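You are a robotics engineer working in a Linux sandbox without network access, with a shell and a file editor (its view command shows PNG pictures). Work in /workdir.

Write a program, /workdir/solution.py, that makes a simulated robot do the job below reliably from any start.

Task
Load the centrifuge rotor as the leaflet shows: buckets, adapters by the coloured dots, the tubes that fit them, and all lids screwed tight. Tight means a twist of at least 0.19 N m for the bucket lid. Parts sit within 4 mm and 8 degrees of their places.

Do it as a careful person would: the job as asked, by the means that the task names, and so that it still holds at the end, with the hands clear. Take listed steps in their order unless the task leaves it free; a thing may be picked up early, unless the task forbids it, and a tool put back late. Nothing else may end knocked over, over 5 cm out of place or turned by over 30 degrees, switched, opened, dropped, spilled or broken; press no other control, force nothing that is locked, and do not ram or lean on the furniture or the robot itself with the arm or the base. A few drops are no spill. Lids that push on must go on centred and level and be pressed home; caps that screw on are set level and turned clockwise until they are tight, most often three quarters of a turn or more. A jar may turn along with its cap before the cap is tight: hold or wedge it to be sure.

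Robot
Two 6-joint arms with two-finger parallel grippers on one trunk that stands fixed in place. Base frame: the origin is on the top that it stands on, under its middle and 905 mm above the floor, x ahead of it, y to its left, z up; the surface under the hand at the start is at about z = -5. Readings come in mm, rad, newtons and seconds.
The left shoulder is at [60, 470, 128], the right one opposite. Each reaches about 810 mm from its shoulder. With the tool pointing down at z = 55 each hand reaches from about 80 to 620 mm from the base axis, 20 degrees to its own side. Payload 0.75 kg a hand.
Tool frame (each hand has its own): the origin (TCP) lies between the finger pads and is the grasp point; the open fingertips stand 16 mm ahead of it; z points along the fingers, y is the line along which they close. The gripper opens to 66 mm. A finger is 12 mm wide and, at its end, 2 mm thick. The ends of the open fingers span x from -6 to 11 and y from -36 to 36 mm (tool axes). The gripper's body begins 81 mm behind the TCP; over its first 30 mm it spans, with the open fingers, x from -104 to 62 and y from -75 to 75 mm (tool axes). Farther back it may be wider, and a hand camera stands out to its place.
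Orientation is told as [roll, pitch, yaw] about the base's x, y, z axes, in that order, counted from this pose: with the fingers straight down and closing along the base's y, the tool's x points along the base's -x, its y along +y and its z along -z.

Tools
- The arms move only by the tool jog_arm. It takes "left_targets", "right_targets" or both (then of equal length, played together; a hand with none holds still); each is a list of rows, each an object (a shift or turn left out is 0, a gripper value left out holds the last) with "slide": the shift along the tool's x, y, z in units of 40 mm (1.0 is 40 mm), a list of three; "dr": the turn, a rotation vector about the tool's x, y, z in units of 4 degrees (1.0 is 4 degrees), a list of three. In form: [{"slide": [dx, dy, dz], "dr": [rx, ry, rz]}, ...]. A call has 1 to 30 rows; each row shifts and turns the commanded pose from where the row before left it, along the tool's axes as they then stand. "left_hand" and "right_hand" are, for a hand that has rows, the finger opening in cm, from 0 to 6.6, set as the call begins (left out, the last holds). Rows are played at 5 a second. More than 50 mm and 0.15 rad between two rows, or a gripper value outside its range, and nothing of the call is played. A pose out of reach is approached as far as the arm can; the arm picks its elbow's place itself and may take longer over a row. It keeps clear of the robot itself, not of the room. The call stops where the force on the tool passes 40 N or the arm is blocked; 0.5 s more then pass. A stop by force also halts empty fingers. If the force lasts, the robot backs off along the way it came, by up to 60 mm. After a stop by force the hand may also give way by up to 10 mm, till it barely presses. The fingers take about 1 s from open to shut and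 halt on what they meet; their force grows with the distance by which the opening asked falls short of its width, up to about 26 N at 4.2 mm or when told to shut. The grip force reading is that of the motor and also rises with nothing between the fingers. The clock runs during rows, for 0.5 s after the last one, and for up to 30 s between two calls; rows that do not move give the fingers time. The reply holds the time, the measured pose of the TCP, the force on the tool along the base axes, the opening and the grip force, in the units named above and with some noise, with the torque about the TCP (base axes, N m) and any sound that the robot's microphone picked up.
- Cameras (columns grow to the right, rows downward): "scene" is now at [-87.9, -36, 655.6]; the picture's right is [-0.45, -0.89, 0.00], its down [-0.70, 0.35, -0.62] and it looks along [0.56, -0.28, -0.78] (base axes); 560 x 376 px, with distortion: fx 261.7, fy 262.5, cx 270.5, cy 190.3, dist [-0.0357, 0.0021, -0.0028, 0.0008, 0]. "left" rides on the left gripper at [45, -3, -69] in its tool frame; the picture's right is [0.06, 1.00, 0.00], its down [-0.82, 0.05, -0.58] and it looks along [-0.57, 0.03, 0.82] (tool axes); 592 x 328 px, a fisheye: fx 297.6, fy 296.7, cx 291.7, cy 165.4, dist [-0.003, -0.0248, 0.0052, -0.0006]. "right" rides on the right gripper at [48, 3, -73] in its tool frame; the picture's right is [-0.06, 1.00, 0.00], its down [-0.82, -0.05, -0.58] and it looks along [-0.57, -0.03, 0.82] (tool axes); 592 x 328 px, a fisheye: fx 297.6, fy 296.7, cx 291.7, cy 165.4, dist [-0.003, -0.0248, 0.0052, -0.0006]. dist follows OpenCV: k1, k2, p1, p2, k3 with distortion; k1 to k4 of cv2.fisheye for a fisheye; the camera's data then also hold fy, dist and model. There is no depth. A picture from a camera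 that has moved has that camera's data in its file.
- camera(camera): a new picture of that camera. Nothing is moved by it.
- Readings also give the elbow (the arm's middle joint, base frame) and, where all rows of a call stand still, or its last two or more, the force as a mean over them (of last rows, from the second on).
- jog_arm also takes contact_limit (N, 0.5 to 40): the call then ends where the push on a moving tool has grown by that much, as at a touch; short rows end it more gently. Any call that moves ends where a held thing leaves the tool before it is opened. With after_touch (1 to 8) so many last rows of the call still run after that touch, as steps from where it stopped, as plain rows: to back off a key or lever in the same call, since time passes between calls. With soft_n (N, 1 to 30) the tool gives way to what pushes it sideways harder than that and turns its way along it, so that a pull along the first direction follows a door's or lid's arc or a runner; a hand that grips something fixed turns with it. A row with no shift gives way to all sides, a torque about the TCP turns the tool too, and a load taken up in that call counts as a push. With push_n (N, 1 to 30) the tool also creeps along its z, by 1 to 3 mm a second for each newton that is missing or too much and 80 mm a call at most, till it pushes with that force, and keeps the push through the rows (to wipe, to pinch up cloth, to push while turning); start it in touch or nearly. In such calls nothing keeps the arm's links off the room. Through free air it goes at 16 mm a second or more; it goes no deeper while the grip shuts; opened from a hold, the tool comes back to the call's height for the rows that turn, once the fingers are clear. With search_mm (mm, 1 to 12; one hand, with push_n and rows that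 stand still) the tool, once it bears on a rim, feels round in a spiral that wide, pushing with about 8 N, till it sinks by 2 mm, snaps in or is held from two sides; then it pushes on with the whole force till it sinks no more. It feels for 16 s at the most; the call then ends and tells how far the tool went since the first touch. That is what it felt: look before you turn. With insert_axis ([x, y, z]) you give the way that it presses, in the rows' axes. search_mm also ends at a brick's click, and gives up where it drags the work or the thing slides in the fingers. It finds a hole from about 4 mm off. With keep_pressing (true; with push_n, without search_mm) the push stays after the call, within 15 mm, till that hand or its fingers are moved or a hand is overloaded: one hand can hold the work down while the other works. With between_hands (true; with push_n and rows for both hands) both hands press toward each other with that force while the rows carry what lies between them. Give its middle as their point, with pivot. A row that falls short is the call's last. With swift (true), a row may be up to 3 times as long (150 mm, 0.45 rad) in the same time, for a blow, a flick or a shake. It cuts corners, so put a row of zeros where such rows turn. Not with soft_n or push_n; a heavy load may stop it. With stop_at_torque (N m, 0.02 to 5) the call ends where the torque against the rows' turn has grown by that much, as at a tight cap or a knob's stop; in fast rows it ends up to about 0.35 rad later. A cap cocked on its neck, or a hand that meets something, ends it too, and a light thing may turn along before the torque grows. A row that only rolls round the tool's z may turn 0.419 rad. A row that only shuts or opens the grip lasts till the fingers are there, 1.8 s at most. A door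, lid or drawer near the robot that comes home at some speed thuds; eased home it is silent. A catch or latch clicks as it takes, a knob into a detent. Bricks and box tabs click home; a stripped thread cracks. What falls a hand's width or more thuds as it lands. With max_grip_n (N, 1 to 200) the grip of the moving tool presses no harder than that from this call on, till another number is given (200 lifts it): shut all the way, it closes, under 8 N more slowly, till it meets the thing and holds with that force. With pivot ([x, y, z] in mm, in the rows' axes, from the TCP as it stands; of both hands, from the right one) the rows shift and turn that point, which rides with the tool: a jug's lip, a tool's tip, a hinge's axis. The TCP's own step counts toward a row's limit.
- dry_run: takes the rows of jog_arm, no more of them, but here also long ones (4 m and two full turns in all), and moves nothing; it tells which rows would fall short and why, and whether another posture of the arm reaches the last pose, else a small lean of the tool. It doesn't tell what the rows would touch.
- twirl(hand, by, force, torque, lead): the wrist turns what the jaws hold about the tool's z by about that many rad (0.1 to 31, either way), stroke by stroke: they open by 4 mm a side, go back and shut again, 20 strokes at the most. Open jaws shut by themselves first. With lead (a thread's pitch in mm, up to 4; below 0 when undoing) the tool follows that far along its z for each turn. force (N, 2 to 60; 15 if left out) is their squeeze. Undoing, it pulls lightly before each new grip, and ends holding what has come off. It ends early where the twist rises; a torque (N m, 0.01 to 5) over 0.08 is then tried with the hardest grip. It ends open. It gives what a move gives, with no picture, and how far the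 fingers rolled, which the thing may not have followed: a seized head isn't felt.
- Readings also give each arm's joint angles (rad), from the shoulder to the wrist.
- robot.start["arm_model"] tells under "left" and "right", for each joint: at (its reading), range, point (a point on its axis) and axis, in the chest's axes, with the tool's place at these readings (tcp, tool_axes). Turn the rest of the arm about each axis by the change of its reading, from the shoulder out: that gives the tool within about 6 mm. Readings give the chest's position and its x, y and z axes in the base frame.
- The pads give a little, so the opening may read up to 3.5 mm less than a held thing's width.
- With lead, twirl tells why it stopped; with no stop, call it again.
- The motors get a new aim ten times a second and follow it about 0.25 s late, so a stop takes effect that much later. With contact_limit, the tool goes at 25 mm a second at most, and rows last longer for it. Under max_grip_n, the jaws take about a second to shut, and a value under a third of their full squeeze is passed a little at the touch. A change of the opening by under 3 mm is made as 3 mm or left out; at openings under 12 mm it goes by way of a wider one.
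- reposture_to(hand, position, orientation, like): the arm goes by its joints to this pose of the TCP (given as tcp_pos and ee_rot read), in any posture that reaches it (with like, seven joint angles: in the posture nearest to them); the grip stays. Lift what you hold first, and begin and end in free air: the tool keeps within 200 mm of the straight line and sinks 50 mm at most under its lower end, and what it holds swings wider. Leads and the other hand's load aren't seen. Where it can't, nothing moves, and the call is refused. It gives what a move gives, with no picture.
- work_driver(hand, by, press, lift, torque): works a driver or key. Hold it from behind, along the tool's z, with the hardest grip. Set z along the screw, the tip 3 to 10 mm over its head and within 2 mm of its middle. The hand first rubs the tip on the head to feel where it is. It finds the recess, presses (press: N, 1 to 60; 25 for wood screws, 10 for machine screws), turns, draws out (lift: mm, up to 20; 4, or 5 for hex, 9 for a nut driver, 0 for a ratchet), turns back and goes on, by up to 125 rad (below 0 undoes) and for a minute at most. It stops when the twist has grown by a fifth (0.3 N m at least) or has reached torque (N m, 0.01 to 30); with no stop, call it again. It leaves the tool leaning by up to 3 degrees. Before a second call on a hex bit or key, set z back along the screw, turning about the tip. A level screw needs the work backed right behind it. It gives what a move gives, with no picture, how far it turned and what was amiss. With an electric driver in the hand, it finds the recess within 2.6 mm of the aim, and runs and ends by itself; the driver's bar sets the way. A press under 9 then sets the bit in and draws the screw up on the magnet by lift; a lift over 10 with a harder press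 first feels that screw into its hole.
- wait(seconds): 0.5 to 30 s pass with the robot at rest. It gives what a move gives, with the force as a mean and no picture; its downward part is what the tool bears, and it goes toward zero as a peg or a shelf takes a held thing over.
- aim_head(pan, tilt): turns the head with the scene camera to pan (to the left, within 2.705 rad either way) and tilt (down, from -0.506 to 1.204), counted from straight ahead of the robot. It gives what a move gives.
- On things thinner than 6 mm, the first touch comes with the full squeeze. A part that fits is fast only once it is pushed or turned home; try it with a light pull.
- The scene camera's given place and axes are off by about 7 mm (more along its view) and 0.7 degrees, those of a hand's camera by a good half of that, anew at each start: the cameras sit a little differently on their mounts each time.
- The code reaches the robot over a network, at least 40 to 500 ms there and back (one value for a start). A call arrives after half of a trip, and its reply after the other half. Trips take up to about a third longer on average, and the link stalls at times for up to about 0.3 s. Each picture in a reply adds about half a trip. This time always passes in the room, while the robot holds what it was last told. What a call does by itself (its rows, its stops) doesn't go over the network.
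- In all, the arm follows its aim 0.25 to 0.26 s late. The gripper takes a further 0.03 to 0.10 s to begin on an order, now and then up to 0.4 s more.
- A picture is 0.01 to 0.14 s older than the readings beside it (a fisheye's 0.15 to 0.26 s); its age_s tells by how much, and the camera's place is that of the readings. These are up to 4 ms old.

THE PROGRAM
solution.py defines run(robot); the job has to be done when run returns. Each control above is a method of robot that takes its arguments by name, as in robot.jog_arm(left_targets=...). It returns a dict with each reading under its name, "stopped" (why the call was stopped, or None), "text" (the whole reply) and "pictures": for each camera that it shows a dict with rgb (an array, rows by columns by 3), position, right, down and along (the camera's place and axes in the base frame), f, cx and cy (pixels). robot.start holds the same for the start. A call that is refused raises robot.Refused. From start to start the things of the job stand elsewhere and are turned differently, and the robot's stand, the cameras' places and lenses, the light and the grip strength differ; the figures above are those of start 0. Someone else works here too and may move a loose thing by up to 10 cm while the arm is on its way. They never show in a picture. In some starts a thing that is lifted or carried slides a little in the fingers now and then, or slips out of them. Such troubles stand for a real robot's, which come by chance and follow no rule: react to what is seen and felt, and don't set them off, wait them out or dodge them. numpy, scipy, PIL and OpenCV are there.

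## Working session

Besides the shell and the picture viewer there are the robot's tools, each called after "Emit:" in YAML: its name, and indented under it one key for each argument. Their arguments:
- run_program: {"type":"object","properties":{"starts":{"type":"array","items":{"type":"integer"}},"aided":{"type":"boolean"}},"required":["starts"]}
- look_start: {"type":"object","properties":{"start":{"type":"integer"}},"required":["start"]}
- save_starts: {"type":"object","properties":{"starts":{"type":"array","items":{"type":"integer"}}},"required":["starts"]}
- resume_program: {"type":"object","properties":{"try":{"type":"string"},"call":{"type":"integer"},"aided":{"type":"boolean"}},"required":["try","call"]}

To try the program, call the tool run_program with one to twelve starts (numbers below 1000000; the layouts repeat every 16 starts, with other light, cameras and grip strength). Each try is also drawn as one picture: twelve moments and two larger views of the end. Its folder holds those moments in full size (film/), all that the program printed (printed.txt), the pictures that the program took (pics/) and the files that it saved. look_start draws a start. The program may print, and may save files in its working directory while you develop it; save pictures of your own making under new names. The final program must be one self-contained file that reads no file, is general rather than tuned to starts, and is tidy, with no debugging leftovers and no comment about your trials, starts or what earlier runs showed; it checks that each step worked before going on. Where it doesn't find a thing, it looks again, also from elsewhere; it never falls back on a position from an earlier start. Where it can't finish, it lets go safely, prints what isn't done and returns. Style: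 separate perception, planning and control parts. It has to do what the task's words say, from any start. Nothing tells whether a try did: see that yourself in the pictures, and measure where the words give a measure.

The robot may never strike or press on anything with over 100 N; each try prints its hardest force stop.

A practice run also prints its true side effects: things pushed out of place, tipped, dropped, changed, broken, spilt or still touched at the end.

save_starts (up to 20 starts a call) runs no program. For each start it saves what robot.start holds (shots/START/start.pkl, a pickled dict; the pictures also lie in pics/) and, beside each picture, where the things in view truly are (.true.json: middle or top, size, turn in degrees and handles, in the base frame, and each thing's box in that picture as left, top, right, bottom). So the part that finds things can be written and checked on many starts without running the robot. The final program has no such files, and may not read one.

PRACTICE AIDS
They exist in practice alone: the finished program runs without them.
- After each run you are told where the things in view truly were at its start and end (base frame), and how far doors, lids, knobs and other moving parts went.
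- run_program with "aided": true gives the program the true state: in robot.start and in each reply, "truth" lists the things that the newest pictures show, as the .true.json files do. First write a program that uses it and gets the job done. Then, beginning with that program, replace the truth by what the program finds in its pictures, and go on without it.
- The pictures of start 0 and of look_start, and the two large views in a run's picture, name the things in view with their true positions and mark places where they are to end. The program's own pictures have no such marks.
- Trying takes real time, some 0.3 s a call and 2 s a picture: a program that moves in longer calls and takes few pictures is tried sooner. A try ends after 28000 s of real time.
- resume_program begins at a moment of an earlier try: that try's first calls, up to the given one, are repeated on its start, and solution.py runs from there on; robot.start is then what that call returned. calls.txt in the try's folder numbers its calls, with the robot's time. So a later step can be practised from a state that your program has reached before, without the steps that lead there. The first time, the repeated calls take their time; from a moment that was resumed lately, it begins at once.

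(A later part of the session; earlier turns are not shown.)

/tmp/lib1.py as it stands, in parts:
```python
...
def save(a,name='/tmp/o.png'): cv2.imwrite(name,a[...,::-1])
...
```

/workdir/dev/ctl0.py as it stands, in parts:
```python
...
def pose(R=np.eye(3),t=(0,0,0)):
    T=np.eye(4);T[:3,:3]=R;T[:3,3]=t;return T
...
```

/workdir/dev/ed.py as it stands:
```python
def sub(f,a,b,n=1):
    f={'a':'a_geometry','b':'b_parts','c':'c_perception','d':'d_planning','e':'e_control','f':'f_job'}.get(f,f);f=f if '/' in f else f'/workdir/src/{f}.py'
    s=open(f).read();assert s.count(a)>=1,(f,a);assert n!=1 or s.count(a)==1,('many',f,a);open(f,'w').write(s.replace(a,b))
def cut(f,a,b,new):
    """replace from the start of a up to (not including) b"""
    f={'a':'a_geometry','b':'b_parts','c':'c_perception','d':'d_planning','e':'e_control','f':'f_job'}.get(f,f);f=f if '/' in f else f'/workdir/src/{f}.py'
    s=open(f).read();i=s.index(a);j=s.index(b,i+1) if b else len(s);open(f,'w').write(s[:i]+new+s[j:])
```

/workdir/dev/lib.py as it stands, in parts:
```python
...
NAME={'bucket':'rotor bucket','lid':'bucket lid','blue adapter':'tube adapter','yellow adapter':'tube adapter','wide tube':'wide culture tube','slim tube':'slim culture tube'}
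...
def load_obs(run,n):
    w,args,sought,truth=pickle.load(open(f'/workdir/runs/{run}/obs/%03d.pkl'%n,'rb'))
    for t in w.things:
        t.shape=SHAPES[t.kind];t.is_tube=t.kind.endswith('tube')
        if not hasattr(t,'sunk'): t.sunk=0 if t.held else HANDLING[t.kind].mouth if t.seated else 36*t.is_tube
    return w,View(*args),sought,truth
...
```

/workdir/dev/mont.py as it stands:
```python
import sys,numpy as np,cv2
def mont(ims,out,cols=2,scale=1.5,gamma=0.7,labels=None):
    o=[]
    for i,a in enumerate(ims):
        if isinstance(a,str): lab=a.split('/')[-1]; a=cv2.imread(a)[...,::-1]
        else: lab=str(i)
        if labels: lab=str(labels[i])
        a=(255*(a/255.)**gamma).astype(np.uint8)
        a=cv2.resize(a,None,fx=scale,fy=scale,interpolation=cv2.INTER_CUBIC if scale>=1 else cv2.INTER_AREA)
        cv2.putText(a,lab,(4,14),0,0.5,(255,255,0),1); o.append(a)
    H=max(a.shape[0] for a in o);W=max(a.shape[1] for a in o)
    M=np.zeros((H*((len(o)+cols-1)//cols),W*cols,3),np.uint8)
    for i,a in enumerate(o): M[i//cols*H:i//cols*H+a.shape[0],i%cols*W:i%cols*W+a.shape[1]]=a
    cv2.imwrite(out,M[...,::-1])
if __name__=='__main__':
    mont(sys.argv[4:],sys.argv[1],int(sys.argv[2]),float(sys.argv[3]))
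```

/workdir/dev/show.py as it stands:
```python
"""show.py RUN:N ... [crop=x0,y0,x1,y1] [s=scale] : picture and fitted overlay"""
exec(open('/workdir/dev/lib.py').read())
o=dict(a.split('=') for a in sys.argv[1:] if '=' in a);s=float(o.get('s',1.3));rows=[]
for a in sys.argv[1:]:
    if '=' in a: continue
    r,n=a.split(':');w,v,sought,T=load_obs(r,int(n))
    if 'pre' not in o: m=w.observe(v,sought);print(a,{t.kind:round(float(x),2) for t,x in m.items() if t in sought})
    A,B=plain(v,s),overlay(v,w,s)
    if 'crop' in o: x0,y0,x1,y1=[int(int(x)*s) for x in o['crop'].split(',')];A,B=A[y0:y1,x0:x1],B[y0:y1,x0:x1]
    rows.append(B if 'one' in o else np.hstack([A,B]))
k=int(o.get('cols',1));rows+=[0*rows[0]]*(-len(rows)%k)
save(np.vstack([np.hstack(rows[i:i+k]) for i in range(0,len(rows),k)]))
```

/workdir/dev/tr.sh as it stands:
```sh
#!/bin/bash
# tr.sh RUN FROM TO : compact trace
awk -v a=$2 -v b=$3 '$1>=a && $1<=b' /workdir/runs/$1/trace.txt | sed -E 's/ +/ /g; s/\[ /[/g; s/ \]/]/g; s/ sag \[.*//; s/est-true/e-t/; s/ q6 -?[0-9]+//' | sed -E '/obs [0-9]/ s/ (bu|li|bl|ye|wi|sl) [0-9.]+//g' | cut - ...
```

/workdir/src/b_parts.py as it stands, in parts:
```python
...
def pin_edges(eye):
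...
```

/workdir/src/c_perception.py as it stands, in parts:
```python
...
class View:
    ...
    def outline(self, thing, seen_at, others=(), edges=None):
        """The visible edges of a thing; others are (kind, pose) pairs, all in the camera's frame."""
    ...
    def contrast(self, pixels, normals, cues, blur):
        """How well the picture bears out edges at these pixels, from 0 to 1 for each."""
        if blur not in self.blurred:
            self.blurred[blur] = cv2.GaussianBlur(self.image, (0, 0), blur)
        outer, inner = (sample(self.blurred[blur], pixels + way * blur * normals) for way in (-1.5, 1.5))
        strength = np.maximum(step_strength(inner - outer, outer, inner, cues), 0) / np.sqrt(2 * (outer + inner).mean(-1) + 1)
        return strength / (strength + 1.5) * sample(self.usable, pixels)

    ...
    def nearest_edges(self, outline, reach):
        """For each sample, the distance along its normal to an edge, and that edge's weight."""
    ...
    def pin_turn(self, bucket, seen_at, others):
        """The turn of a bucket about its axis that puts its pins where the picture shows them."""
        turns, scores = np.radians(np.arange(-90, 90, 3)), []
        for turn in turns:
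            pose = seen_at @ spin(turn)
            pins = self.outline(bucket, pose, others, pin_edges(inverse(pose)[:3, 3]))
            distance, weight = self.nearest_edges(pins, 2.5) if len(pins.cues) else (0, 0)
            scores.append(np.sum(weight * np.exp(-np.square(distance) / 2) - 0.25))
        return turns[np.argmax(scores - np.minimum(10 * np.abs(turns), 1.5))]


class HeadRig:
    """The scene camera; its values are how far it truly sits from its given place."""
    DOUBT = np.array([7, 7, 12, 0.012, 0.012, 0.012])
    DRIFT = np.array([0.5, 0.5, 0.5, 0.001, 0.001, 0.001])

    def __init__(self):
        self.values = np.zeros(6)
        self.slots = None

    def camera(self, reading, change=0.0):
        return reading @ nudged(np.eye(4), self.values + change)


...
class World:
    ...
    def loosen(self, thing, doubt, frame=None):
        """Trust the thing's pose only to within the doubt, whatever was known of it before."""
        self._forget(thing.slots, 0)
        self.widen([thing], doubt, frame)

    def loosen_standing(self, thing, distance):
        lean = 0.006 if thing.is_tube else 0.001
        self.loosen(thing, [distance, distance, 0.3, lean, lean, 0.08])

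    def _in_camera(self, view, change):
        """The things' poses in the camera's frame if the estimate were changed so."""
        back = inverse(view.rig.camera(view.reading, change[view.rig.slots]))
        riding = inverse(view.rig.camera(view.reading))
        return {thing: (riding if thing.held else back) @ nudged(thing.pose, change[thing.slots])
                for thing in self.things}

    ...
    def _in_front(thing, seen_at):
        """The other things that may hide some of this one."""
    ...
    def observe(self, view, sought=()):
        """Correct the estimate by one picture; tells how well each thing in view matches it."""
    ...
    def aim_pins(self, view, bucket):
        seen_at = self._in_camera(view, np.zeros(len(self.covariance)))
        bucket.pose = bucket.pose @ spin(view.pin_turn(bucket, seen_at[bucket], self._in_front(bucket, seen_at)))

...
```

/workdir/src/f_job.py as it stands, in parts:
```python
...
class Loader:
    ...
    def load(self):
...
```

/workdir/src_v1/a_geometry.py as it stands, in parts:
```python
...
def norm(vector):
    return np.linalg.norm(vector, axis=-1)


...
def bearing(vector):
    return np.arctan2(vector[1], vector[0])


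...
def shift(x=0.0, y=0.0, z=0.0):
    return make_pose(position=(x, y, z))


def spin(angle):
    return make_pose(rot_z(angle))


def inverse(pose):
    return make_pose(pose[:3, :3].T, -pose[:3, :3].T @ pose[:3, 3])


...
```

```bash
cd /workdir && dev/tr.sh 015_start13 72 108 | cut -c1-170; echo; dev/tr.sh 015_start1 674 683| cut -c1-170
```

```text
 72 go r 2 [340.1 -270.3 86.1] err [1.1 -0.3 1.4] [0. 0.1 -0.1] F [2.5 1.6 11.6] Tz 0.00 w 51.4 foot 11.9 e-t [-0.9 -0.7 3.9] tilt 0.1/0 yaw -1
 74 go r 6 [342.6 -268.7 132.1] err [2.4 1.6 1.7] [-0. 0. -0.2] F [0.2 0. -7.9] Tz 0.04 w 65.9
 74 > inspect_slot
 75 obs 28 ro 0.96 bu* 0.87
 75 bucket moved [0.9 1.3 0.1] [1.2 -0.2 0.1] at [340. -270.1 12.2] e-t [-1.1 0.1 5.1] tilt 1.2/0 yaw -1
 75 slot bucket [1.9 -0. 12.1] e-t [-1.1 0.1 5.1] tilt 1.2/0 yaw -1
 75 > advance t=152 wall 160
 75 > take right bucket tilt 0 cost 0.05 slot 0
 76 go r 13 [349. -43.1 132.8] err [0.8 1.3 2.7] [-0. -0.2 -0.] F [-9.5 -15.8 -4.1] Tz -0.04 w 65.9
 77 obs 29 bu* 0.52
 77 bucket moved [-0.2 0.3 0.1] [-0. 0. 1.2] at [349.4 -45.8 0.3] e-t [0.4 -0.8 5.3] tilt 0.1/0 yaw -11
 77 obs 30
 78 go r 5 [347.7 -44.5 104.3] err [0.1 0.2 -0.] [-0.1 -0. -0.2] F [0.7 2. 4.4] Tz -0.08 w 65.9
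 79 obs 31 ro 0.91 bu* 0.70
 79 bucket moved [0.5 -0.2 -0.] [0. 0. -1.] at [349.9 -45.9 0.3] e-t [0.9 -0.9 5.3] tilt 0.0/0 yaw 6
 79 obs 32 ro 0.91
 80 go r 6 [347.7 -45.6 75.] err [-0.4 -0.7 -0.3] [-0.1 -0. 0.] F [1.1 2.6 3.8] Tz -0.06 w 65.9
 82 go r 4 [347.4 -45.6 101.5] err [-0.3 -0. 1.6] [0.2 -0.1 0.] F [-0.4 -0.1 -7.7] Tz -0.00 w 50.7 foot 26.9 e-t [1.2 -0.5 4.9] tilt 0.2/1 yaw 9
 83 obs 33 ro 0.95 bu* 0.78
 83 bucket moved [0.2 0.5 1.5] [0.7 -0. -0.1] at [349.5 -45.8 28.4] e-t [1.4 -0.4 6.4] tilt 0.9/1 yaw 9
 83 > insert
 84 go r 20 [353.4 -364.6 161.] err [1.2 -0.3 -2.4] [0.2 0.4 0.1] F [2.5 1.8 3.5] Tz 0.05 w 50.7 foot 87.7 e-t [-1.7 -0.9 6.7] tilt 0.5/0 yaw 9
 84 > line_up
 85 go r 2 [353.4 -364.7 155.1] err [1.3 -0.3 1.3] [-0.1 -0.1 0.2] F [2.5 0.7 3.2] Tz -0.01 w 50.7 foot 81.9 e-t [-1.3 -1.1 6.9] tilt 0.1/0 yaw 8
 86 obs 34 ro 0.80 bu* 0.79
 86 bucket moved [0.7 -0.2 -1.5] [-0.4 -0.2 1.2] at [354.5 -367.4 80.4] e-t [-0.7 -1.1 5.4] tilt 0.5/0 yaw 9
 87 go r 2 [351.7 -364.4 143.1] err [-0.7 -0. -2.5] [0. 0.2 -0.2] F [1. 1.1 4.] Tz 0.06 w 50.7 foot 68.6 e-t [-1.3 -0.7 4.6] tilt 0.2/0 yaw 10
 88 go r 2 [352.8 -365.4 136.9] err [0.5 -1. -0.8] [-0.3 0. -0.5] F [0.7 -0.1 4.6] Tz 0.03 w 50.7 foot 62.4 e-t [-1.1 -0.9 4.4] tilt 0.4/0 yaw 10
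 89 go r 2 [352.7 -364.5 127.4] err [0.3 -0.1 -0.2] [-0.1 0. -0.5] F [1.5 -0.5 3.5] Tz 0.02 w 50.7 foot 52.9 e-t [-1.2 -0.8 4.9] tilt 0.1/0 yaw 10
 90 go r 5 [351.6 -364.8 107.1] err [-0.7 -0.4 0.5] [-0.1 0.2 -0.1] F [-1. 0.9 2.6] Tz -0.03 w 50.7 foot 32.6 e-t [-1.4 -1.2 4.6] tilt 0.3/0 yaw 10
 91 go r 3 [352.5 -364.4 98.9] err [0.1 0. 4.3] [0.2 -0.1 0.5] F [-1.3 -0.3 14.8] Tz 0.12 w 50.7 foot 24.4 e-t [-0.3 -0.6 3.4] tilt 0.2/0 yaw 11
 92 go r 10 [352.8 -365.2 166.] err [0.4 -0.8 1.4] [-0. -0.4 -0.3] F [3.7 1.4 -6.5] Tz 0.02 w 50.7 foot 91.5 e-t [-0.8 -0.6 3.5] tilt 0.3/0 yaw 11
 92 > line_up
 93 go r 3 [352.4 -363.9 155.3] err [0. 0.5 0.2] [0.1 0.2 0.1] F [1.2 -1.1 5.2] Tz 0.01 w 50.7 foot 80.8 e-t [-0.6 -1.2 3.8] tilt 0.3/1 yaw 11
 94 obs 35 ro 0.83 bu* 0.80
 94 bucket moved [-0.5 0.1 0.8] [-0. 0.4 -0.6] at [351.7 -366. 81.6] e-t [-0.8 -1. 4.6] tilt 0.7/1 yaw 10
 95 go r 3 [352.5 -363.7 143.2] err [0. 0.8 -1.7] [-0.3 0.2 0.2] F [0. -0.9 3.8] Tz -0.05 w 50.7 foot 69.4 e-t [-0.5 -1. 4.4] tilt 0.4/0 yaw 10
 96 go r 2 [352.2 -364. 136.7] err [-0.3 0.5 -0.1] [-0.1 0.1 -0.2] F [1. 0.5 5.1] Tz 0.02 w 50.7 foot 63.0 e-t [-0.8 -0.2 5.] tilt 0.2/0 yaw 10
 97 go r 2 [352. -365. 126.5] err [-0.4 -0.5 -0.3] [-0. 0.1 -0.2] F [0.8 1.4 5.] Tz 0.03 w 50.7 foot 52.8 e-t [-0.9 -1.2 4.8] tilt 0.2/0 yaw 10
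 98 go r 5 [352.4 -364.5 105.6] err [-0. 0. -0.3] [0.2 -0.1 -0.1] F [2. 0.2 4.8] Tz -0.09 w 50.7 foot 31.8 e-t [-1.3 -0.5 4.8] tilt 0.2/0 yaw 10
 99 go r 3 [352.4 -364.4 98.7] err [-0. 0.1 4.9] [0.2 -0.5 0.4] F [2.1 -0.8 19.4] Tz 0.05 w 50.7 foot 25.0 e-t [-1.1 -0.4 4.] tilt 0.5/0 yaw 10
 100 go r 10 [351.7 -365.3 163.9] err [-0.8 -0.8 0.1] [-0. 0. -0.3] F [1.2 -0.4 -8.5] Tz -0.01 w 50.7 foot 90.2 e-t [-1.2 -0.5 4.2] tilt 0.0/1 yaw 10
 100 > line_up
 101 go r 2 [352.1 -364.9 153.4] err [-0.4 -0.4 -1.] [0. -0.4 -0.] F [0.9 -0.7 3.6] Tz -0.03 w 50.7 foot 79.6 e-t [-1.6 -0.1 4.6] tilt 0.4/0 yaw 10
 102 obs 36 ro 0.84 bu* 0.78
 102 bucket moved [-0.1 -0.8 0.2] [-0.6 0.3 -0.2] at [352.6 -367.9 79.8] e-t [-1.5 -0.5 4.8] tilt 0.5/0 yaw 10
 103 go r 2 [353.5 -364.8 144.1] err [1. -0.3 -0.5] [0. 0.3 -0.2] F [0. -0.2 5.] Tz 0.02 w 50.7 foot 70.6 e-t [-0.5 -0.9 4.6] tilt 0.4/0 yaw 10
 104 go r 2 [352.5 -364.4 137.5] err [-0. 0.2 0.9] [-0.2 -0.3 0.4] F [3.3 -0.6 3.] Tz 0.00 w 50.7 foot 64.0 e-t [-1.2 -0.6 4.] tilt 0.4/0 yaw 10
 105 go r 3 [352.1 -364.5 126.1] err [-0.4 0.1 -0.5] [-0. 0.4 -0.] F [-0.1 1.3 3.2] Tz 0.01 w 50.7 foot 52.6 e-t [-1. -0.6 4.6] tilt 0.4/0 yaw 10
 106 go r 5 [352.7 -365. 104.9] err [0.2 -0.5 -0.7] [0. 0.3 0.1] F [0.1 0.5 5.2] Tz -0.00 w 50.7 foot 31.4 e-t [-0.3 -1.1 4.4] tilt 0.3/0 yaw 10
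 107 go r 3 [353.1 -364.1 96.8] err [0.6 0.4 3.2] [-0. -0.5 0.5] F [1.1 -0.7 19.8] Tz 0.09 w 50.7 foot 23.3 e-t [-0.4 -0.2 2.3] tilt 0.5/1 yaw 11
 108 go r 10 [352.7 -364.3 164.6] err [0.1 0.2 1.] [-0. -0.2 -0.2] F [1.5 -0.1 -9.7] Tz 0.03 w 50.7 foot 91.1 e-t [-1. -0.4 3.1] tilt 0.2/1 yaw 11
 108 SETBACK the bucket does not go in
 108 > recover
 108 SETBACK holding

 675 go r 32 [207.5 -16.6 110.] err [-1.2 0.7 1.8] [0.1 -0.4 0.3] F [1.9 3.3 5.8] Tz -0.02 w 66.0
 676 obs 150 ro 0.27 li* 0.66
 676 lid moved [-0.3 -1.1 -0.] [-0. 0. 0.] at [208.4 -18.4 -0.] e-t [3.4 2.6 5.6] tilt 0.0/0 yaw -110
 677 go r 4 [208.2 -19. 88.7] err [-0.3 -0.6 1.5] [0.1 -0.3 0.1] F [0.1 3.3 5.4] Tz 0.04 w 66.0
 678 obs 151 ro 0.15 li* 0.74
 678 lid moved [-0. -0.1 -0.] [-0. 0. 0.] at [208.4 -18.5 -0.] e-t [3.4 2.5 5.6] tilt 0.0/0 yaw -110
 679 go r 8 [210. -18.6 52.7] err [1.5 -0. -0.4] [-0. 0.1 -0.3] F [0.3 4.2 5.4] Tz -0.02 w 66.0
 681 go r 4 [209.4 -19.3 75.8] err [-0.6 -1.1 -1.7] [-0.4 0.2 0.1] F [-1.7 -0.9 -8.9] Tz -0.06 w 55.8 foot 23.2 e-t [3.2 2.8 5.8] tilt 0.4/0 yaw -110
 682 obs 152 ro 0.22 li* 0.68
 682 lid moved [-0.4 0.5 0.1] [0.6 0.5 0.] at [208.7 -19.9 23.3] e-t [3.1 2.9 5.9] tilt 0.8/0 yaw -110
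 682 > put_lid
 683 STOPPED row 5 the held thing left 
 683 go r 15 [221.9 -46.9 124.1] err [-45.4 100.6 -81.4] [0.1 0.4 -54.4] F [1.8 4.2 1.4] Tz 0.01 w 0.0 foot 71.6 e-t [126.7 51.2 79.2] tilt 1.0/176 yaw 36
 683 SETBACK the right arm stopped: row 5 the held thing left 
```

```bash
cd /workdir && python3 - <<'EOF'
import pickle,glob,re,collections
C=collections.Counter()
for f in sorted(glob.glob('runs/015_start*/log.pkl')):
    L=pickle.load(open(f,'rb'))
    for e in L:
        if e[1]=='ctl': continue
        for l in e[3]['text'].split('\n'):
            k=re.sub(r'[-0-9.]+','#',l)[:150]
            if not re.match(r'(left|right)_|chest|head|time',k): C[k]+=1
        for k in e[3]: C['key '+k]+=0
for k,v in C.most_common(): print(v,k) if v or not k.startswith(('key left','key right')) else 0
EOF
```

```text
1741 right joints allow a turn about the tool's z of: [#, #]
492 taken
400 stops so far: #, the hardest at # N
143 stopped in row # (right hand): the torque grew by the amount asked; the commanded pose is now the measured one
54 left joints allow a turn about the tool's z of: [#, #]
7 stopped in row # (right hand): the force on the tool passed its limit at # N (the readings are from after the stop); the commanded pose is now the mea
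6 stopped in row # (right hand): the held thing left the tool; the commanded pose is now the measured one
0 key stopped
0 key text
0 key taken
0 key truth
0 key time
0 key chest position
0 key chest axes
0 key head pan, tilt
0 key stopped in row 22 (right hand)
0 key stopped in row 3 (right hand)
0 key stopped in row 4 (right hand)
0 key stopped in row 5 (right hand)
0 key stopped in row 20 (right hand)
0 key stops so far
0 key stopped in row 1 (right hand)
0 key stopped in row 7 (right hand)
0 key stopped in row 25 (right hand)
0 key stopped in row 6 (right hand)
0 key stopped in row 19 (right hand)
0 key stopped in row 9 (right hand)
0 key stopped in row 21 (right hand)
```

```bash
cd /workdir && ls runs/015_start1 runs/015_start1/film; tail -3 runs/015_start1/calls.txt | cut -c1-300; python3 dev/show.py 015_start13:29 015_start13:31 015_start13:33 015_start13:34 crop=170,60,420,310 s=1.7 cols=2
```

```text
runs/015_start1:
calls.txt
film
film.png
log.pkl
obs
pics
printed.txt
solution.py
state
trace.txt

runs/015_start1/film:
00_0s.png
01_55s.png
02_97s.png
03_160s.png
04_264s.png
05_350s.png
06_540s.png
07_703s.png
08_871s.png
09_1085s.png
10_1268s.png
11_1539s.png
681 1535.8 s jog_arm
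682 1536.2 s camera
683 1539.1 s jog_arm
015_start13:29 {'bucket': 0.52}
015_start13:31 {'bucket': 0.7}
015_start13:33 {'bucket': 0.78}
015_start13:34 {'bucket': 0.79}
```

View /tmp/o.png

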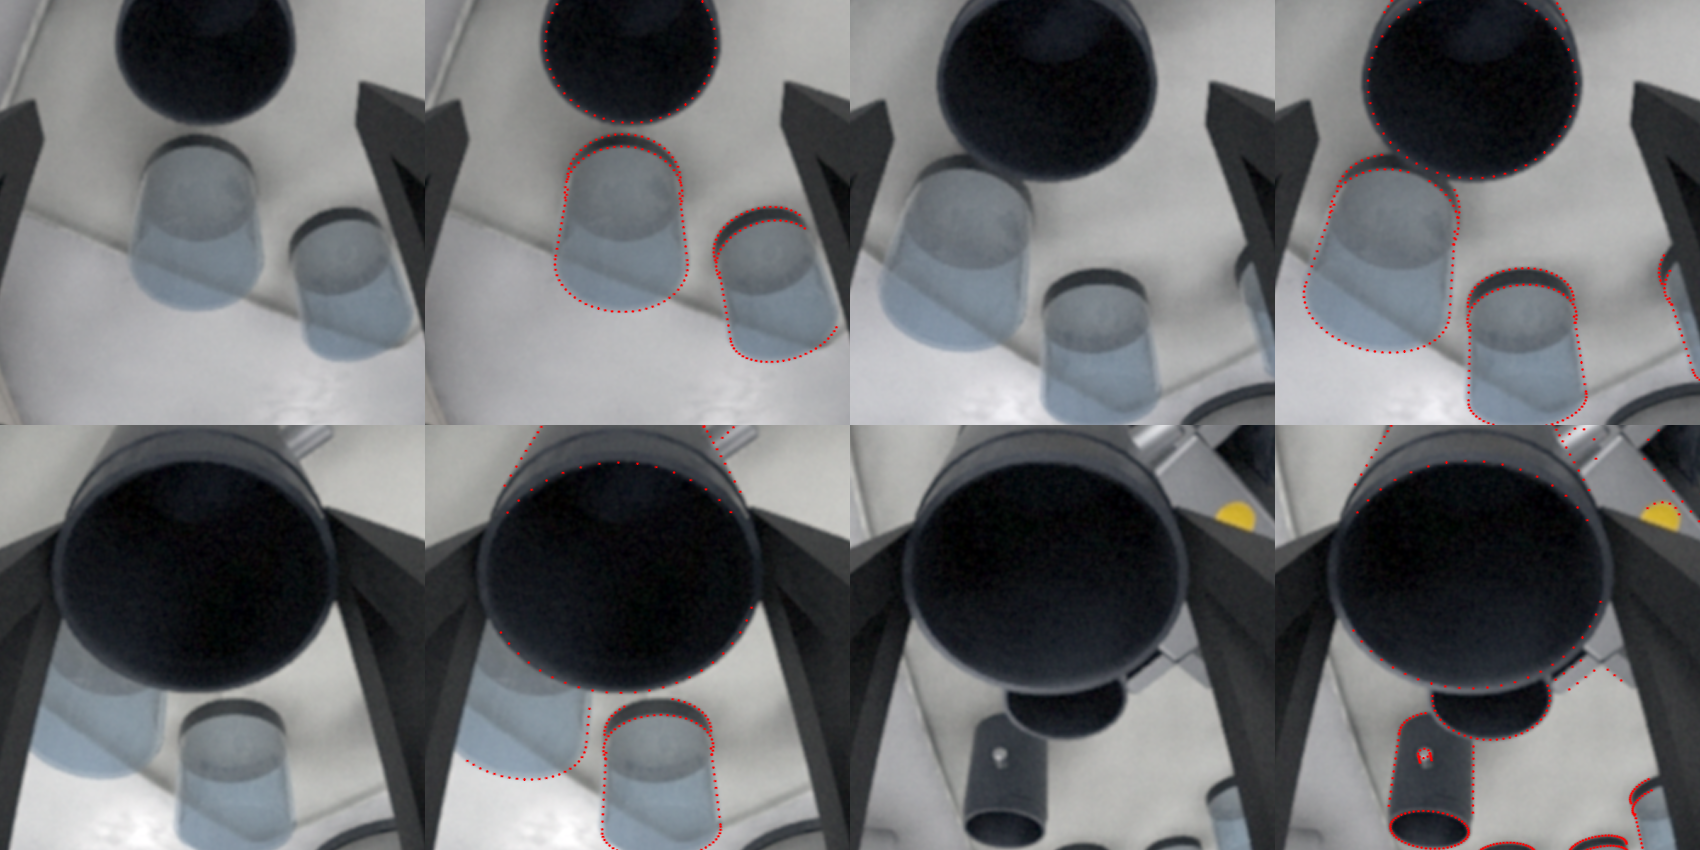

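```bash
cd /workdir && python3 dev/show.py 015_start13:30 015_start13:32 015_start13:33 015_start13:34 crop=220,0,420,110 s=2 cols=2
cat > dev/t_pins.py <<'EOF'
exec(open('/workdir/dev/lib.py').read())
for run in sys.argv[1:]:
  out=[]
  for f in sorted(glob.glob(f'/workdir/runs/{run}/obs/*.pkl')):
    n=int(f[-7:-4])
    if n>70: break
    w,v,sought,T=load_obs(run,n)
    if not(sought and sought[0].kind=='bucket' and not sought[0].seated): continue
    t=sought[0];m=w.observe(v,[t]).get(t,0)
    x=min([x for x in T if x['name']==NAME[t.kind]],key=lambda x:norm(t.middle-x['centre']))
    e=lambda:(np.degrees(bearing(t.pose[:,0]))-x['yaw']+90)%180-90
    e0=e();w.aim_pins(v,t);e1=e()
    if t.held: w.loosen(t,[.7,1,2,.012,.012,.03],t.pose@shift(z=72))
    else: w.loosen_standing(t,1)
    w.observe(v);out.append('%d%s %.0f>%.0f>%.0f'%(n,'h'*t.held,e0,e1,e()))
  print(run,' | '.join(out))
EOF
python3 dev/t_pins.py 015_start{0,1,3,4,7,13}
```

```text
015_start13:30 {}
015_start13:32 {}
015_start13:33 {'bucket': 0.78}
015_start13:34 {'bucket': 0.79}
015_start0 12 1>1>1 | 14 2>2>2 | 16h 1>1>1 | 17h 0>-6>-5 | 19 -2>-2>-1 | 21 -0>-0>-0 | 23h 1>-2>-0 | 24h 2>2>2 | 26 -1>-1>-1 | 28 -1>-1>-0 | 30h -0>-0>-0 | 31h 0>-9>-9 | 33 -3>-3>-3 | 35 -2>-2>-2 | 37h -2>-2>-2 | 38h -0>-0>0
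015_start1 12 -1>-1>-1 | 14 -1>-1>-1 | 16h -1>-1>-1 | 17h -1>-1>-1 | 19 -1>-1>-1 | 21 -1>-1>-1 | 23h -0>-0>-0 | 24h -1>-1>-1 | 26 -0>3>2 | 28 1>-2>-2 | 30 -2>-2>-2 | 32 -0>-0>-0 | 34h -1>-1>-1 | 35h -0>-0>-0 | 36h -0>-0>0 | 37h 1>1>1 | 49 7>-29>-29 | 51 -1>-1>2 | 53 2>-1>-1 | 55h -1>-1>-1 | 56h -1>-1>-1 | 57h -2>-2>-2
015_start3 12 0>0>0 | 14 0>0>0 | 16h 0>0>0 | 17h -1>-1>-2 | 19 -1>-1>-0 | 21 1>1>1 | 23h 2>-1>-0 | 24h 2>2>2 | 25h 1>1>1 | 27 2>2>2 | 29 2>2>2 | 31h 1>1>1 | 32h 1>1>1 | 33h 2>2>2 | 35 -0>-0>-0 | 37 1>1>1 | 39h 2>2>2 | 40h -0>-0>-1 | 41h -1>-1>-1
015_start4 12 -1>-1>-1 | 14 -1>2>3 | 16h 1>1>1 | 17h -0>-6>-6 | 19 11>2>2 | 21 1>1>1 | 23h -1>-4>-3
015_start7 12 3>3>3 | 14 2>2>2 | 16h 2>2>2 | 17h 2>5>4 | 18h 1>1>1 | 20 1>1>1 | 22 1>1>1 | 24h 1>1>1 | 25h -0>-0>-0 | 27 1>1>0 | 29 1>1>1 | 31h 1>1>1 | 32h 0>0>-0 | 34 -1>-1>-1 | 36 -1>-1>-1 | 38h 0>0>0 | 39h -0>-0>-0 | 40h 2>2>2 | 41h 2>5>4
015_start13 12 -55>2>2 | 14 2>2>2 | 16 1>1>1 | 18h 1>-2>-1 | 19h -1>-1>-1 | 20h -1>-1>-1 | 22 -14>1>0 | 24 -0>-0>-0 | 26h -0>-0>-0 | 27h -1>-1>-1 | 29 -11>7>7 | 31 6>9>9 | 33h 9>6>6 | 34h 9>0>-0 | 35h 10>-2>-1 | 36h 10>-2>-3
```

View /tmp/o.png

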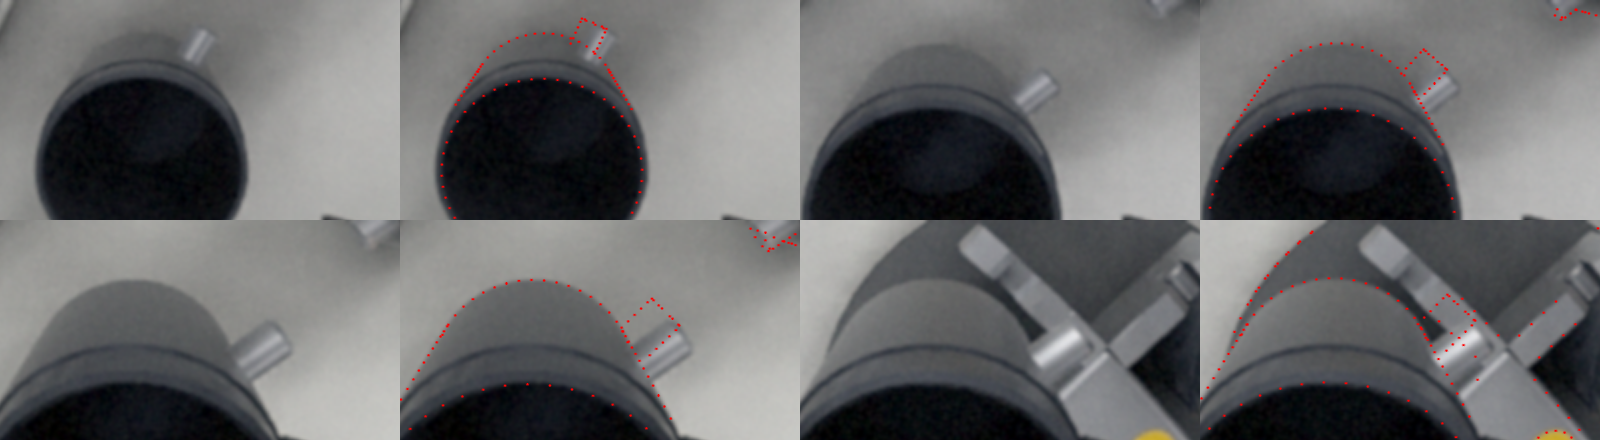

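```bash
cd /workdir && cat > dev/t_pins2.py <<'EOF'
exec(open('/workdir/dev/lib.py').read())
import os
def cases(runs):
  for run in runs:
    for f in sorted(glob.glob(f'/workdir/runs/{run}/obs/*.pkl')):
      n=int(f[-7:-4])
      if n>70: break
      w,v,sought,T=load_obs(run,n)
      if not(sought and sought[0].kind=='bucket' and not sought[0].seated): continue
      t=sought[0];m=w.observe(v,[t]).get(t,0)
      if m<.4: continue
      x=min([x for x in T if x['name']==NAME[t.kind]],key=lambda x:norm(t.middle-x['centre']))
      t.pose=t.pose@spin(np.radians(x['yaw'])-bearing(t.pose[:,0]))
      s=w._in_camera(v,np.zeros(len(w.covariance)))
      yield run,n,('R' if t.pose[2,3]>60 else 'H') if t.held else 'S',v,t,s[t],w._in_front(t,s)
turns=np.arange(-90,90,1.);res={}
for run,n,k,v,t,seen,others in cases(sys.argv[1:]):
    A=[];B=[];C=[];D=[]
    for a in np.radians(turns):
        pose=seen@spin(a);p=v.outline(t,pose,others,pin_edges(inverse(pose)[:3,3]))
        if len(p.cues)<3: A.append(0);B.append(0);C.append(0);D.append(0);continue
        d,wt=v.nearest_edges(p,2.5);A.append(np.sum(wt*np.exp(-d*d/2)-.25))
        mm=v.lens.focal[0]/norm(p.points).mean()
        c=lambda o:v.contrast(p.pixels+o*p.normals,p.normals,p.cues,.6)
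        B.append(np.sum(c(0)-c(-2.5)))
        C.append(np.sum(c(0)+.5*c(1.7*mm)-.75*c(-2.5)-.75*c(-2.5-1.5*mm)))
        D.append(A[-1]/3+C[-1])
    for nm,S in zip('ABCD',(A,B,C,D)): res.setdefault((k,nm),[]).append(int(turns[np.argmax(S)]))
for k in sorted(res): e=np.array(res[k]);print(k,len(e),'bad',e[abs(e)>4],'sd %.1f'%e[abs(e)<=4].std())
EOF
python3 dev/t_pins2.py 015_start{0,1,3,4,7,13} 013_start{0,3}
```

```text
('H', 'A') 29 bad [-5  5] sd 1.5
('H', 'B') 29 bad [] sd 2.1
('H', 'C') 29 bad [] sd 1.2
('H', 'D') 29 bad [] sd 1.3
('R', 'A') 45 bad [-5 -9 -5  7 -5] sd 1.6
('R', 'B') 45 bad [ 58  -8  -6  34  27  36 -13  83  10 -11  71  -9  46  56  -8] sd 1.8
('R', 'C') 45 bad [ 58  12 -11  56 -39  49] sd 1.8
('R', 'D') 45 bad [ 58 -11  56  -5] sd 1.5
('S', 'A') 61 bad [82  9] sd 1.7
('S', 'B') 61 bad [  9 -73 -26] sd 2.5
('S', 'C') 61 bad [  9 -34] sd 1.4
('S', 'D') 61 bad [] sd 1.4
```

```bash
cd /workdir && python3 - <<'EOF'
exec(open('/workdir/dev/ed.py').read())
cut('c','        turns, scores = np.radians(np.arange(-90, 90, 3)), []','class HeadRig','''        def score(turn):
            pose = seen_at @ spin(turn)
            pins = self.outline(bucket, pose, others, pin_edges(inverse(pose)[:3, 3]))
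            if len(pins.cues) < 3:
                return 0
            distance, weight = self.nearest_edges(pins, 2.5)
            # A pin glints on its inside and has plain ground about it.
            mm = self.lens.focal[0] / norm(pins.points).mean()
            across = pins.pixels + np.multiply.outer([1.7 * mm, 0, -2.5, -2.5 - 1.5 * mm], pins.normals)
            texture = [1.5, 3, -2.25, -2.25] @ self.contrast(across, pins.normals, pins.cues, 0.6)
            return np.sum(weight * np.exp(-distance ** 2 / 2) + texture - 0.25)

        return max(np.radians(np.arange(-90, 90)), key=lambda turn: score(turn) - min(10 * abs(turn), 1.5))


''')
import pickle,numpy as np
L=pickle.load(open('runs/015_start1/log.pkl','rb'))
for e in L[-6:]:
    if e[1]!='ctl': print(e[0],e[1],e[3].get('time'),[(x['centre'],x['tilt']) for x in e[3].get('truth',[]) if 'lid' in x['name']])
print(L[-2][3]['truth'][-3:])
EOF
python3 -c "
from PIL import Image
a=Image.open('/workdir/runs/015_start1/film.png');print(a.size);a.crop((0,a.size[1]*55//100,a.size[0],a.size[1])).save('/tmp/o.png')"
```

```text
680 jog_arm 1533.8 [([347.0, -177.0, 104.0], 31), ([362.0, -249.0, 106.0], 0), ([265.0, -251.0, 106.0], 0), ([206.0, -22.0, 25.0], 0)]
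681 jog_arm 1535.8 [([347.0, -177.0, 104.0], 31), ([362.0, -249.0, 106.0], 0), ([265.0, -251.0, 106.0], 0), ([206.0, -23.0, 48.0], 0)]
682 camera None [([347.0, -177.0, 104.0], 31), ([362.0, -249.0, 106.0], 0), ([265.0, -251.0, 106.0], 0), ([206.0, -23.0, 48.0], 0)]
683 jog_arm 1539.1 [([347.0, -177.0, 104.0], 31), ([362.0, -249.0, 106.0], 0), ([265.0, -251.0, 106.0], 0), ([95.0, -99.0, 23.0], 176)]
[{'name': 'bucket lid', 'centre': [362.0, -249.0, 106.0], 'size': [57.0, 57.0, 62.0], 'yaw': 144.0, 'tilt': 0, 'foot_top_z': [75.0, 137.0]}, {'name': 'bucket lid', 'centre': [265.0, -251.0, 106.0], 'size': [57.0, 57.0, 62.0], 'yaw': 131.0, 'tilt': 0, 'foot_top_z': [75.0, 137.0]}, {'name': 'bucket lid', 'centre': [95.0, -99.0, 23.0], 'size': [57.0, 57.0, 62.0], 'yaw': 36.0, 'tilt': 176, 'foot_top_z': [-10.0, 57.0]}]
(1280, 1000)
```

View /tmp/o.png

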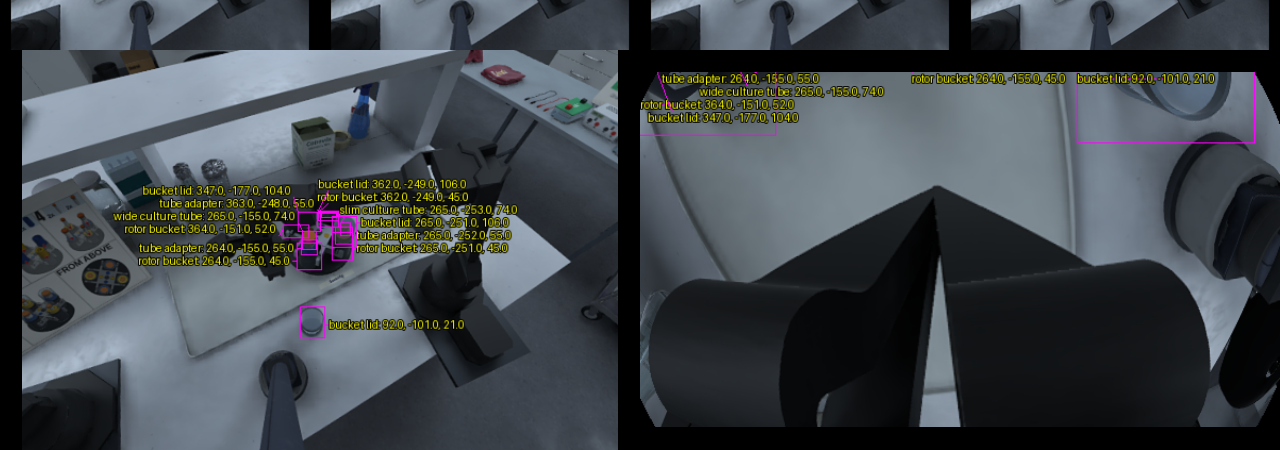

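```bash
cd /workdir && for r in 1 3 7; do grep -B4 -A2 "> tighten" runs/015_start$r/trace.txt | sed -E 's/ +/ /g; s/\[ /[/g; s/ \]/]/g; s/est-true/e-t/; s/ err \[[^]]*\] \[[^]]*\]//' | cut -c1-150; done; dev/tr.sh 015_start3 422 427 | cut -c1-150
```

```text
 385 lid moved [0.1 0.5 0.] [0.2 -0.1 0.] at [377.1 -233.3 105.6] e-t [5.1 0.5 7.2] tilt 0.5/0 yaw -29
 386 go r 3 [374.9 -230.7 143.2] q6 -91 F [2.9 1.7 4.6] Tz 0.03 w 56.0 foot 93.3 e-t [4.9 0. 6.9] tilt 0.3/1 yaw -29
 387 go r 2 [375.6 -232.6 137.6] q6 -91 F [3.5 2.3 11.] Tz 0.02 w 56.0 foot 87.7 e-t [4.6 0.2 7.3] tilt 0.4/1 yaw -29
 388 go r 1 [376.1 -232.5 137.4] q6 -91 F [7.4 3.7 18.4] Tz 0.02 w 56.0 foot 87.5 e-t [5.2 0.3 7.1] tilt 0.4/1 yaw -29
 388 > tighten
 389 go r 26 [376. -232.7 136.7] q6 12 F [4.6 2. 2.9] Tz 0.05 w 56.0 foot 86.8 e-t [1.8 1.4 7.4] tilt 1.7/1 yaw -132
 390 go r 26 [376. -233.1 135.9] q6 115 F [-0.2 0.3 -0.8] Tz 0.05 w 56.0 foot 86.0 e-t [3.8 3.8 6.5] tilt 2.2/1 yaw 125
--
 471 lid moved [-0. 0. 0.] [0.2 -0. 0.] at [363.6 -136.4 104.4] e-t [4.3 1.7 6.] tilt 1.6/2 yaw -30
 472 go r 3 [362.3 -141. 143.7] q6 -80 F [1.3 1.2 3.2] Tz 0.01 w 55.9 foot 92.0 e-t [4.1 2.2 5.6] tilt 1.1/2 yaw -30
 473 go r 2 [362.7 -140.4 138.3] q6 -80 F [3.8 3.8 10.3] Tz -0.01 w 55.8 foot 86.6 e-t [4.5 1.8 6.2] tilt 1.0/2 yaw -30
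 474 go r 1 [362.8 -140.3 138.3] q6 -80 F [1.1 2. 11.4] Tz 0.02 w 55.8 foot 86.6 e-t [4.6 1.9 6.2] tilt 1.0/2 yaw -30
 474 > tighten
 475 go r 26 [361.6 -140.1 137.4] q6 23 F [3.4 2.2 2.9] Tz 0.08 w 55.8 foot 85.9 e-t [3.8 2.7 6.4] tilt 3.9/1 yaw -134
 476 go r 26 [360.6 -139.8 136.7] q6 126 F [-8. -10. -5.3] Tz 0.03 w 55.8 foot 85.2 e-t [3.8 2.6 5.8] tilt 3.8/2 yaw 123
--
 584 lid moved [-0. 0.3 0.3] [0.3 -0.1 0.] at [282.7 -245.8 104.1] e-t [4.4 2.5 5.7] tilt 1.5/2 yaw -42
 585 go r 3 [279.9 -247.9 143.6] q6 -81 F [2.1 1.1 6.1] Tz 0.02 w 55.1 foot 92.7 e-t [4. 2.5 6.3] tilt 1.1/2 yaw -43
 586 go r 2 [281.2 -247.9 137.4] q6 -81 F [3. 4. 14.1] Tz -0.03 w 55.1 foot 86.5 e-t [4.3 2.5 6.1] tilt 1.2/1 yaw -43
 587 go r 1 [281.7 -248.1 137.1] q6 -81 F [3.8 1. 16.9] Tz 0.06 w 55.1 foot 86.2 e-t [3.8 2.3 5.8] tilt 1.2/0 yaw -43
 587 > tighten
 588 go r 26 [278.4 -246.5 136.1] q6 22 F [2.4 7.2 6.7] Tz 0.08 w 55.2 foot 85.3 e-t [3.1 2.2 5.8] tilt 4.7/1 yaw -145
 589 go r 26 [278. -246. 135.7] q6 125 F [4.9 6.1 3.2] Tz 0.03 w 55.2 foot 84.9 e-t [3.5 3.3 5.4] tilt 4.8/2 yaw 112
 313 lid moved [-0.1 0.4 0.] [0.7 0.3 0.] at [287.2 -387.7 103.3] e-t [-2.4 2.5 -3.1] tilt 1.6/1 yaw -29
 314 go r 3 [288.7 -389.5 145.6] q6 -92 F [1. -1.8 5.9] Tz 0.01 w 55.5 foot 92.8 e-t [-1.6 2.7 -3.6] tilt 0.8/1 yaw -29
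 315 go r 2 [289.1 -389.1 138.5] q6 -91 F [0.6 -0.2 10.1] Tz 0.01 w 55.5 foot 85.7 e-t [-2.1 2.1 -3.7] tilt 0.7/1 yaw -29
 316 go r 1 [289. -388.6 138.3] q6 -91 F [-0.5 -0.1 15.2] Tz -0.00 w 55.5 foot 85.5 e-t [-2.3 2.6 -3.9] tilt 0.8/1 yaw -29
 316 > tighten
 317 go r 26 [288.8 -388.5 137.6] q6 11 F [-1.9 0.3 -0.7] Tz 0.08 w 55.5 foot 84.8 e-t [-2.1 2.6 -3.6] tilt 0.3/0 yaw -132
 318 go r 26 [289.1 -388.4 136.8] q6 114 F [3.3 1. 2.4] Tz 0.13 w 55.5 foot 84.0 e-t [-2. 2.4 -3.4] tilt 0.9/1 yaw 125
 316 lid moved [0.5 0.2 0.2] [0.6 -0.4 -0.1] at [359.9 -291.7 102.9] e-t [4.6 4.7 5.5] tilt 1.4/2 yaw -50
 317 go r 3 [360. -292.2 144.4] q6 -77 F [1.8 0.5 5.7] Tz -0.03 w 55.8 foot 93.1 e-t [5.5 4.2 4.7] tilt 0.8/3 yaw -50
 318 go r 2 [359.4 -290.7 137.5] q6 -77 F [1.3 1.3 8.9] Tz 0.02 w 55.8 foot 86.1 e-t [4.7 3.7 4.7] tilt 0.7/1 yaw -50
 319 go r 1 [360.6 -292.3 137.] q6 -77 F [2.6 2.2 16.2] Tz 0.05 w 55.8 foot 85.6 e-t [4.9 4.1 5.2] tilt 0.7/0 yaw -50
 319 > tighten
 320 go r 26 [358.6 -290.4 136.9] q6 26 F [-2.7 0.7 0.] Tz 0.10 w 55.8 foot 85.6 e-t [4.2 4.8 5.1] tilt 4.4/2 yaw -153
 321 go r 26 [358. -289.5 136.5] q6 129 F [0. 1. 1.8] Tz 0.09 w 55.8 foot 85.3 e-t [4.3 5.5 4.7] tilt 5.1/3 yaw 103
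--
 390 lid moved [-0.2 -0.1 -0.1] [0.1 0.3 -0.] at [351.7 -196.1 104.4] e-t [2.8 4.8 4.] tilt 0.3/0 yaw -37
 391 go r 3 [352.4 -196.8 145.3] q6 -82 F [2.8 1.4 5.9] Tz -0.01 w 55.6 foot 93.2 e-t [3.9 5.4 4.8] tilt 0.3/1 yaw -37
 392 go r 2 [353. -196.7 137.7] q6 -82 F [1.3 -0.4 7.6] Tz 0.06 w 55.6 foot 85.7 e-t [3.5 5.4 4.3] tilt 0.2/1 yaw -37
 393 go r 1 [353. -196.8 137.7] q6 -82 F [1.5 1.3 5.6] Tz 0.04 w 55.6 foot 85.7 e-t [3.5 5.3 4.3] tilt 0.2/1 yaw -37
 393 > tighten
 394 go r 26 [352.6 -196.9 137.2] q6 21 F [-0.6 -2.5 0.3] Tz 0.06 w 55.6 foot 85.2 e-t [4.3 4.5 4.8] tilt 1.1/1 yaw -140
 395 go r 26 [352. -196.7 137.2] q6 124 F [-1.9 -1.6 0.1] Tz 0.10 w 55.4 foot 85.2 e-t [3.5 4.7 4.7] tilt 1.5/1 yaw 117
 422 obs 99 li* 0.68
 422 lid moved [0.2 0.2 -0.1] [-0.1 -0. 0.] at [205.1 -82.5 25.1] e-t [-2.8 0.5 -3.3] tilt 0.2/0 yaw -83
 422 > put_lid
 423 go r 17 [370.4 -282.2 205.7] err [0.8 0.7 0.] [0. 0.2 0.2] F [-9.9 -5.4 -5.4] Tz -0.07 w 55.8 foot 153.9 e-t [-2.5 2.1 -3.6] tilt 0.6/1 yaw -44
 424 obs 100 ro 0.07 li* 0.64
 424 lid moved [-0.3 0.1 0.] [-0.2 -0.1 0.] at [370.3 -281.5 153.9] e-t [-2.8 2.3 -3.5] tilt 0.4/1 yaw -44
 425 go r 7 [373.4 -279.9 183.3] err [3.5 2.8 10.5] [1.3 -1.4 0.1] F [8.2 6.7 26.1] Tz -0.03 w 56.7 foot 131.3 e-t [-2. 3. -6.1] tilt 2.5/4 yaw -45
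 425 > line_up
 426 go r 6 [370.5 -279. 168.1] err [0.5 3.6 12.8] [1.3 -1.8 0.1] F [8. 7.2 35.9] Tz -0.02 w 57.3 foot 116.1 e-t [-1.7 1.9 -20.3] tilt 2.8/12 yaw -49
 427 obs 101 ro 0.06 li* 0.23
 427 lid moved [0.2 0. -0.1] [-0. -0.1 -0.] at [372.7 -277.1 116.1] e-t [-1.5 1.9 -20.4] tilt 2.9/12 yaw -49
 427 SETBACK the lid is not seen in the fingers
 427 > recover
 427 SETBACK holding
```

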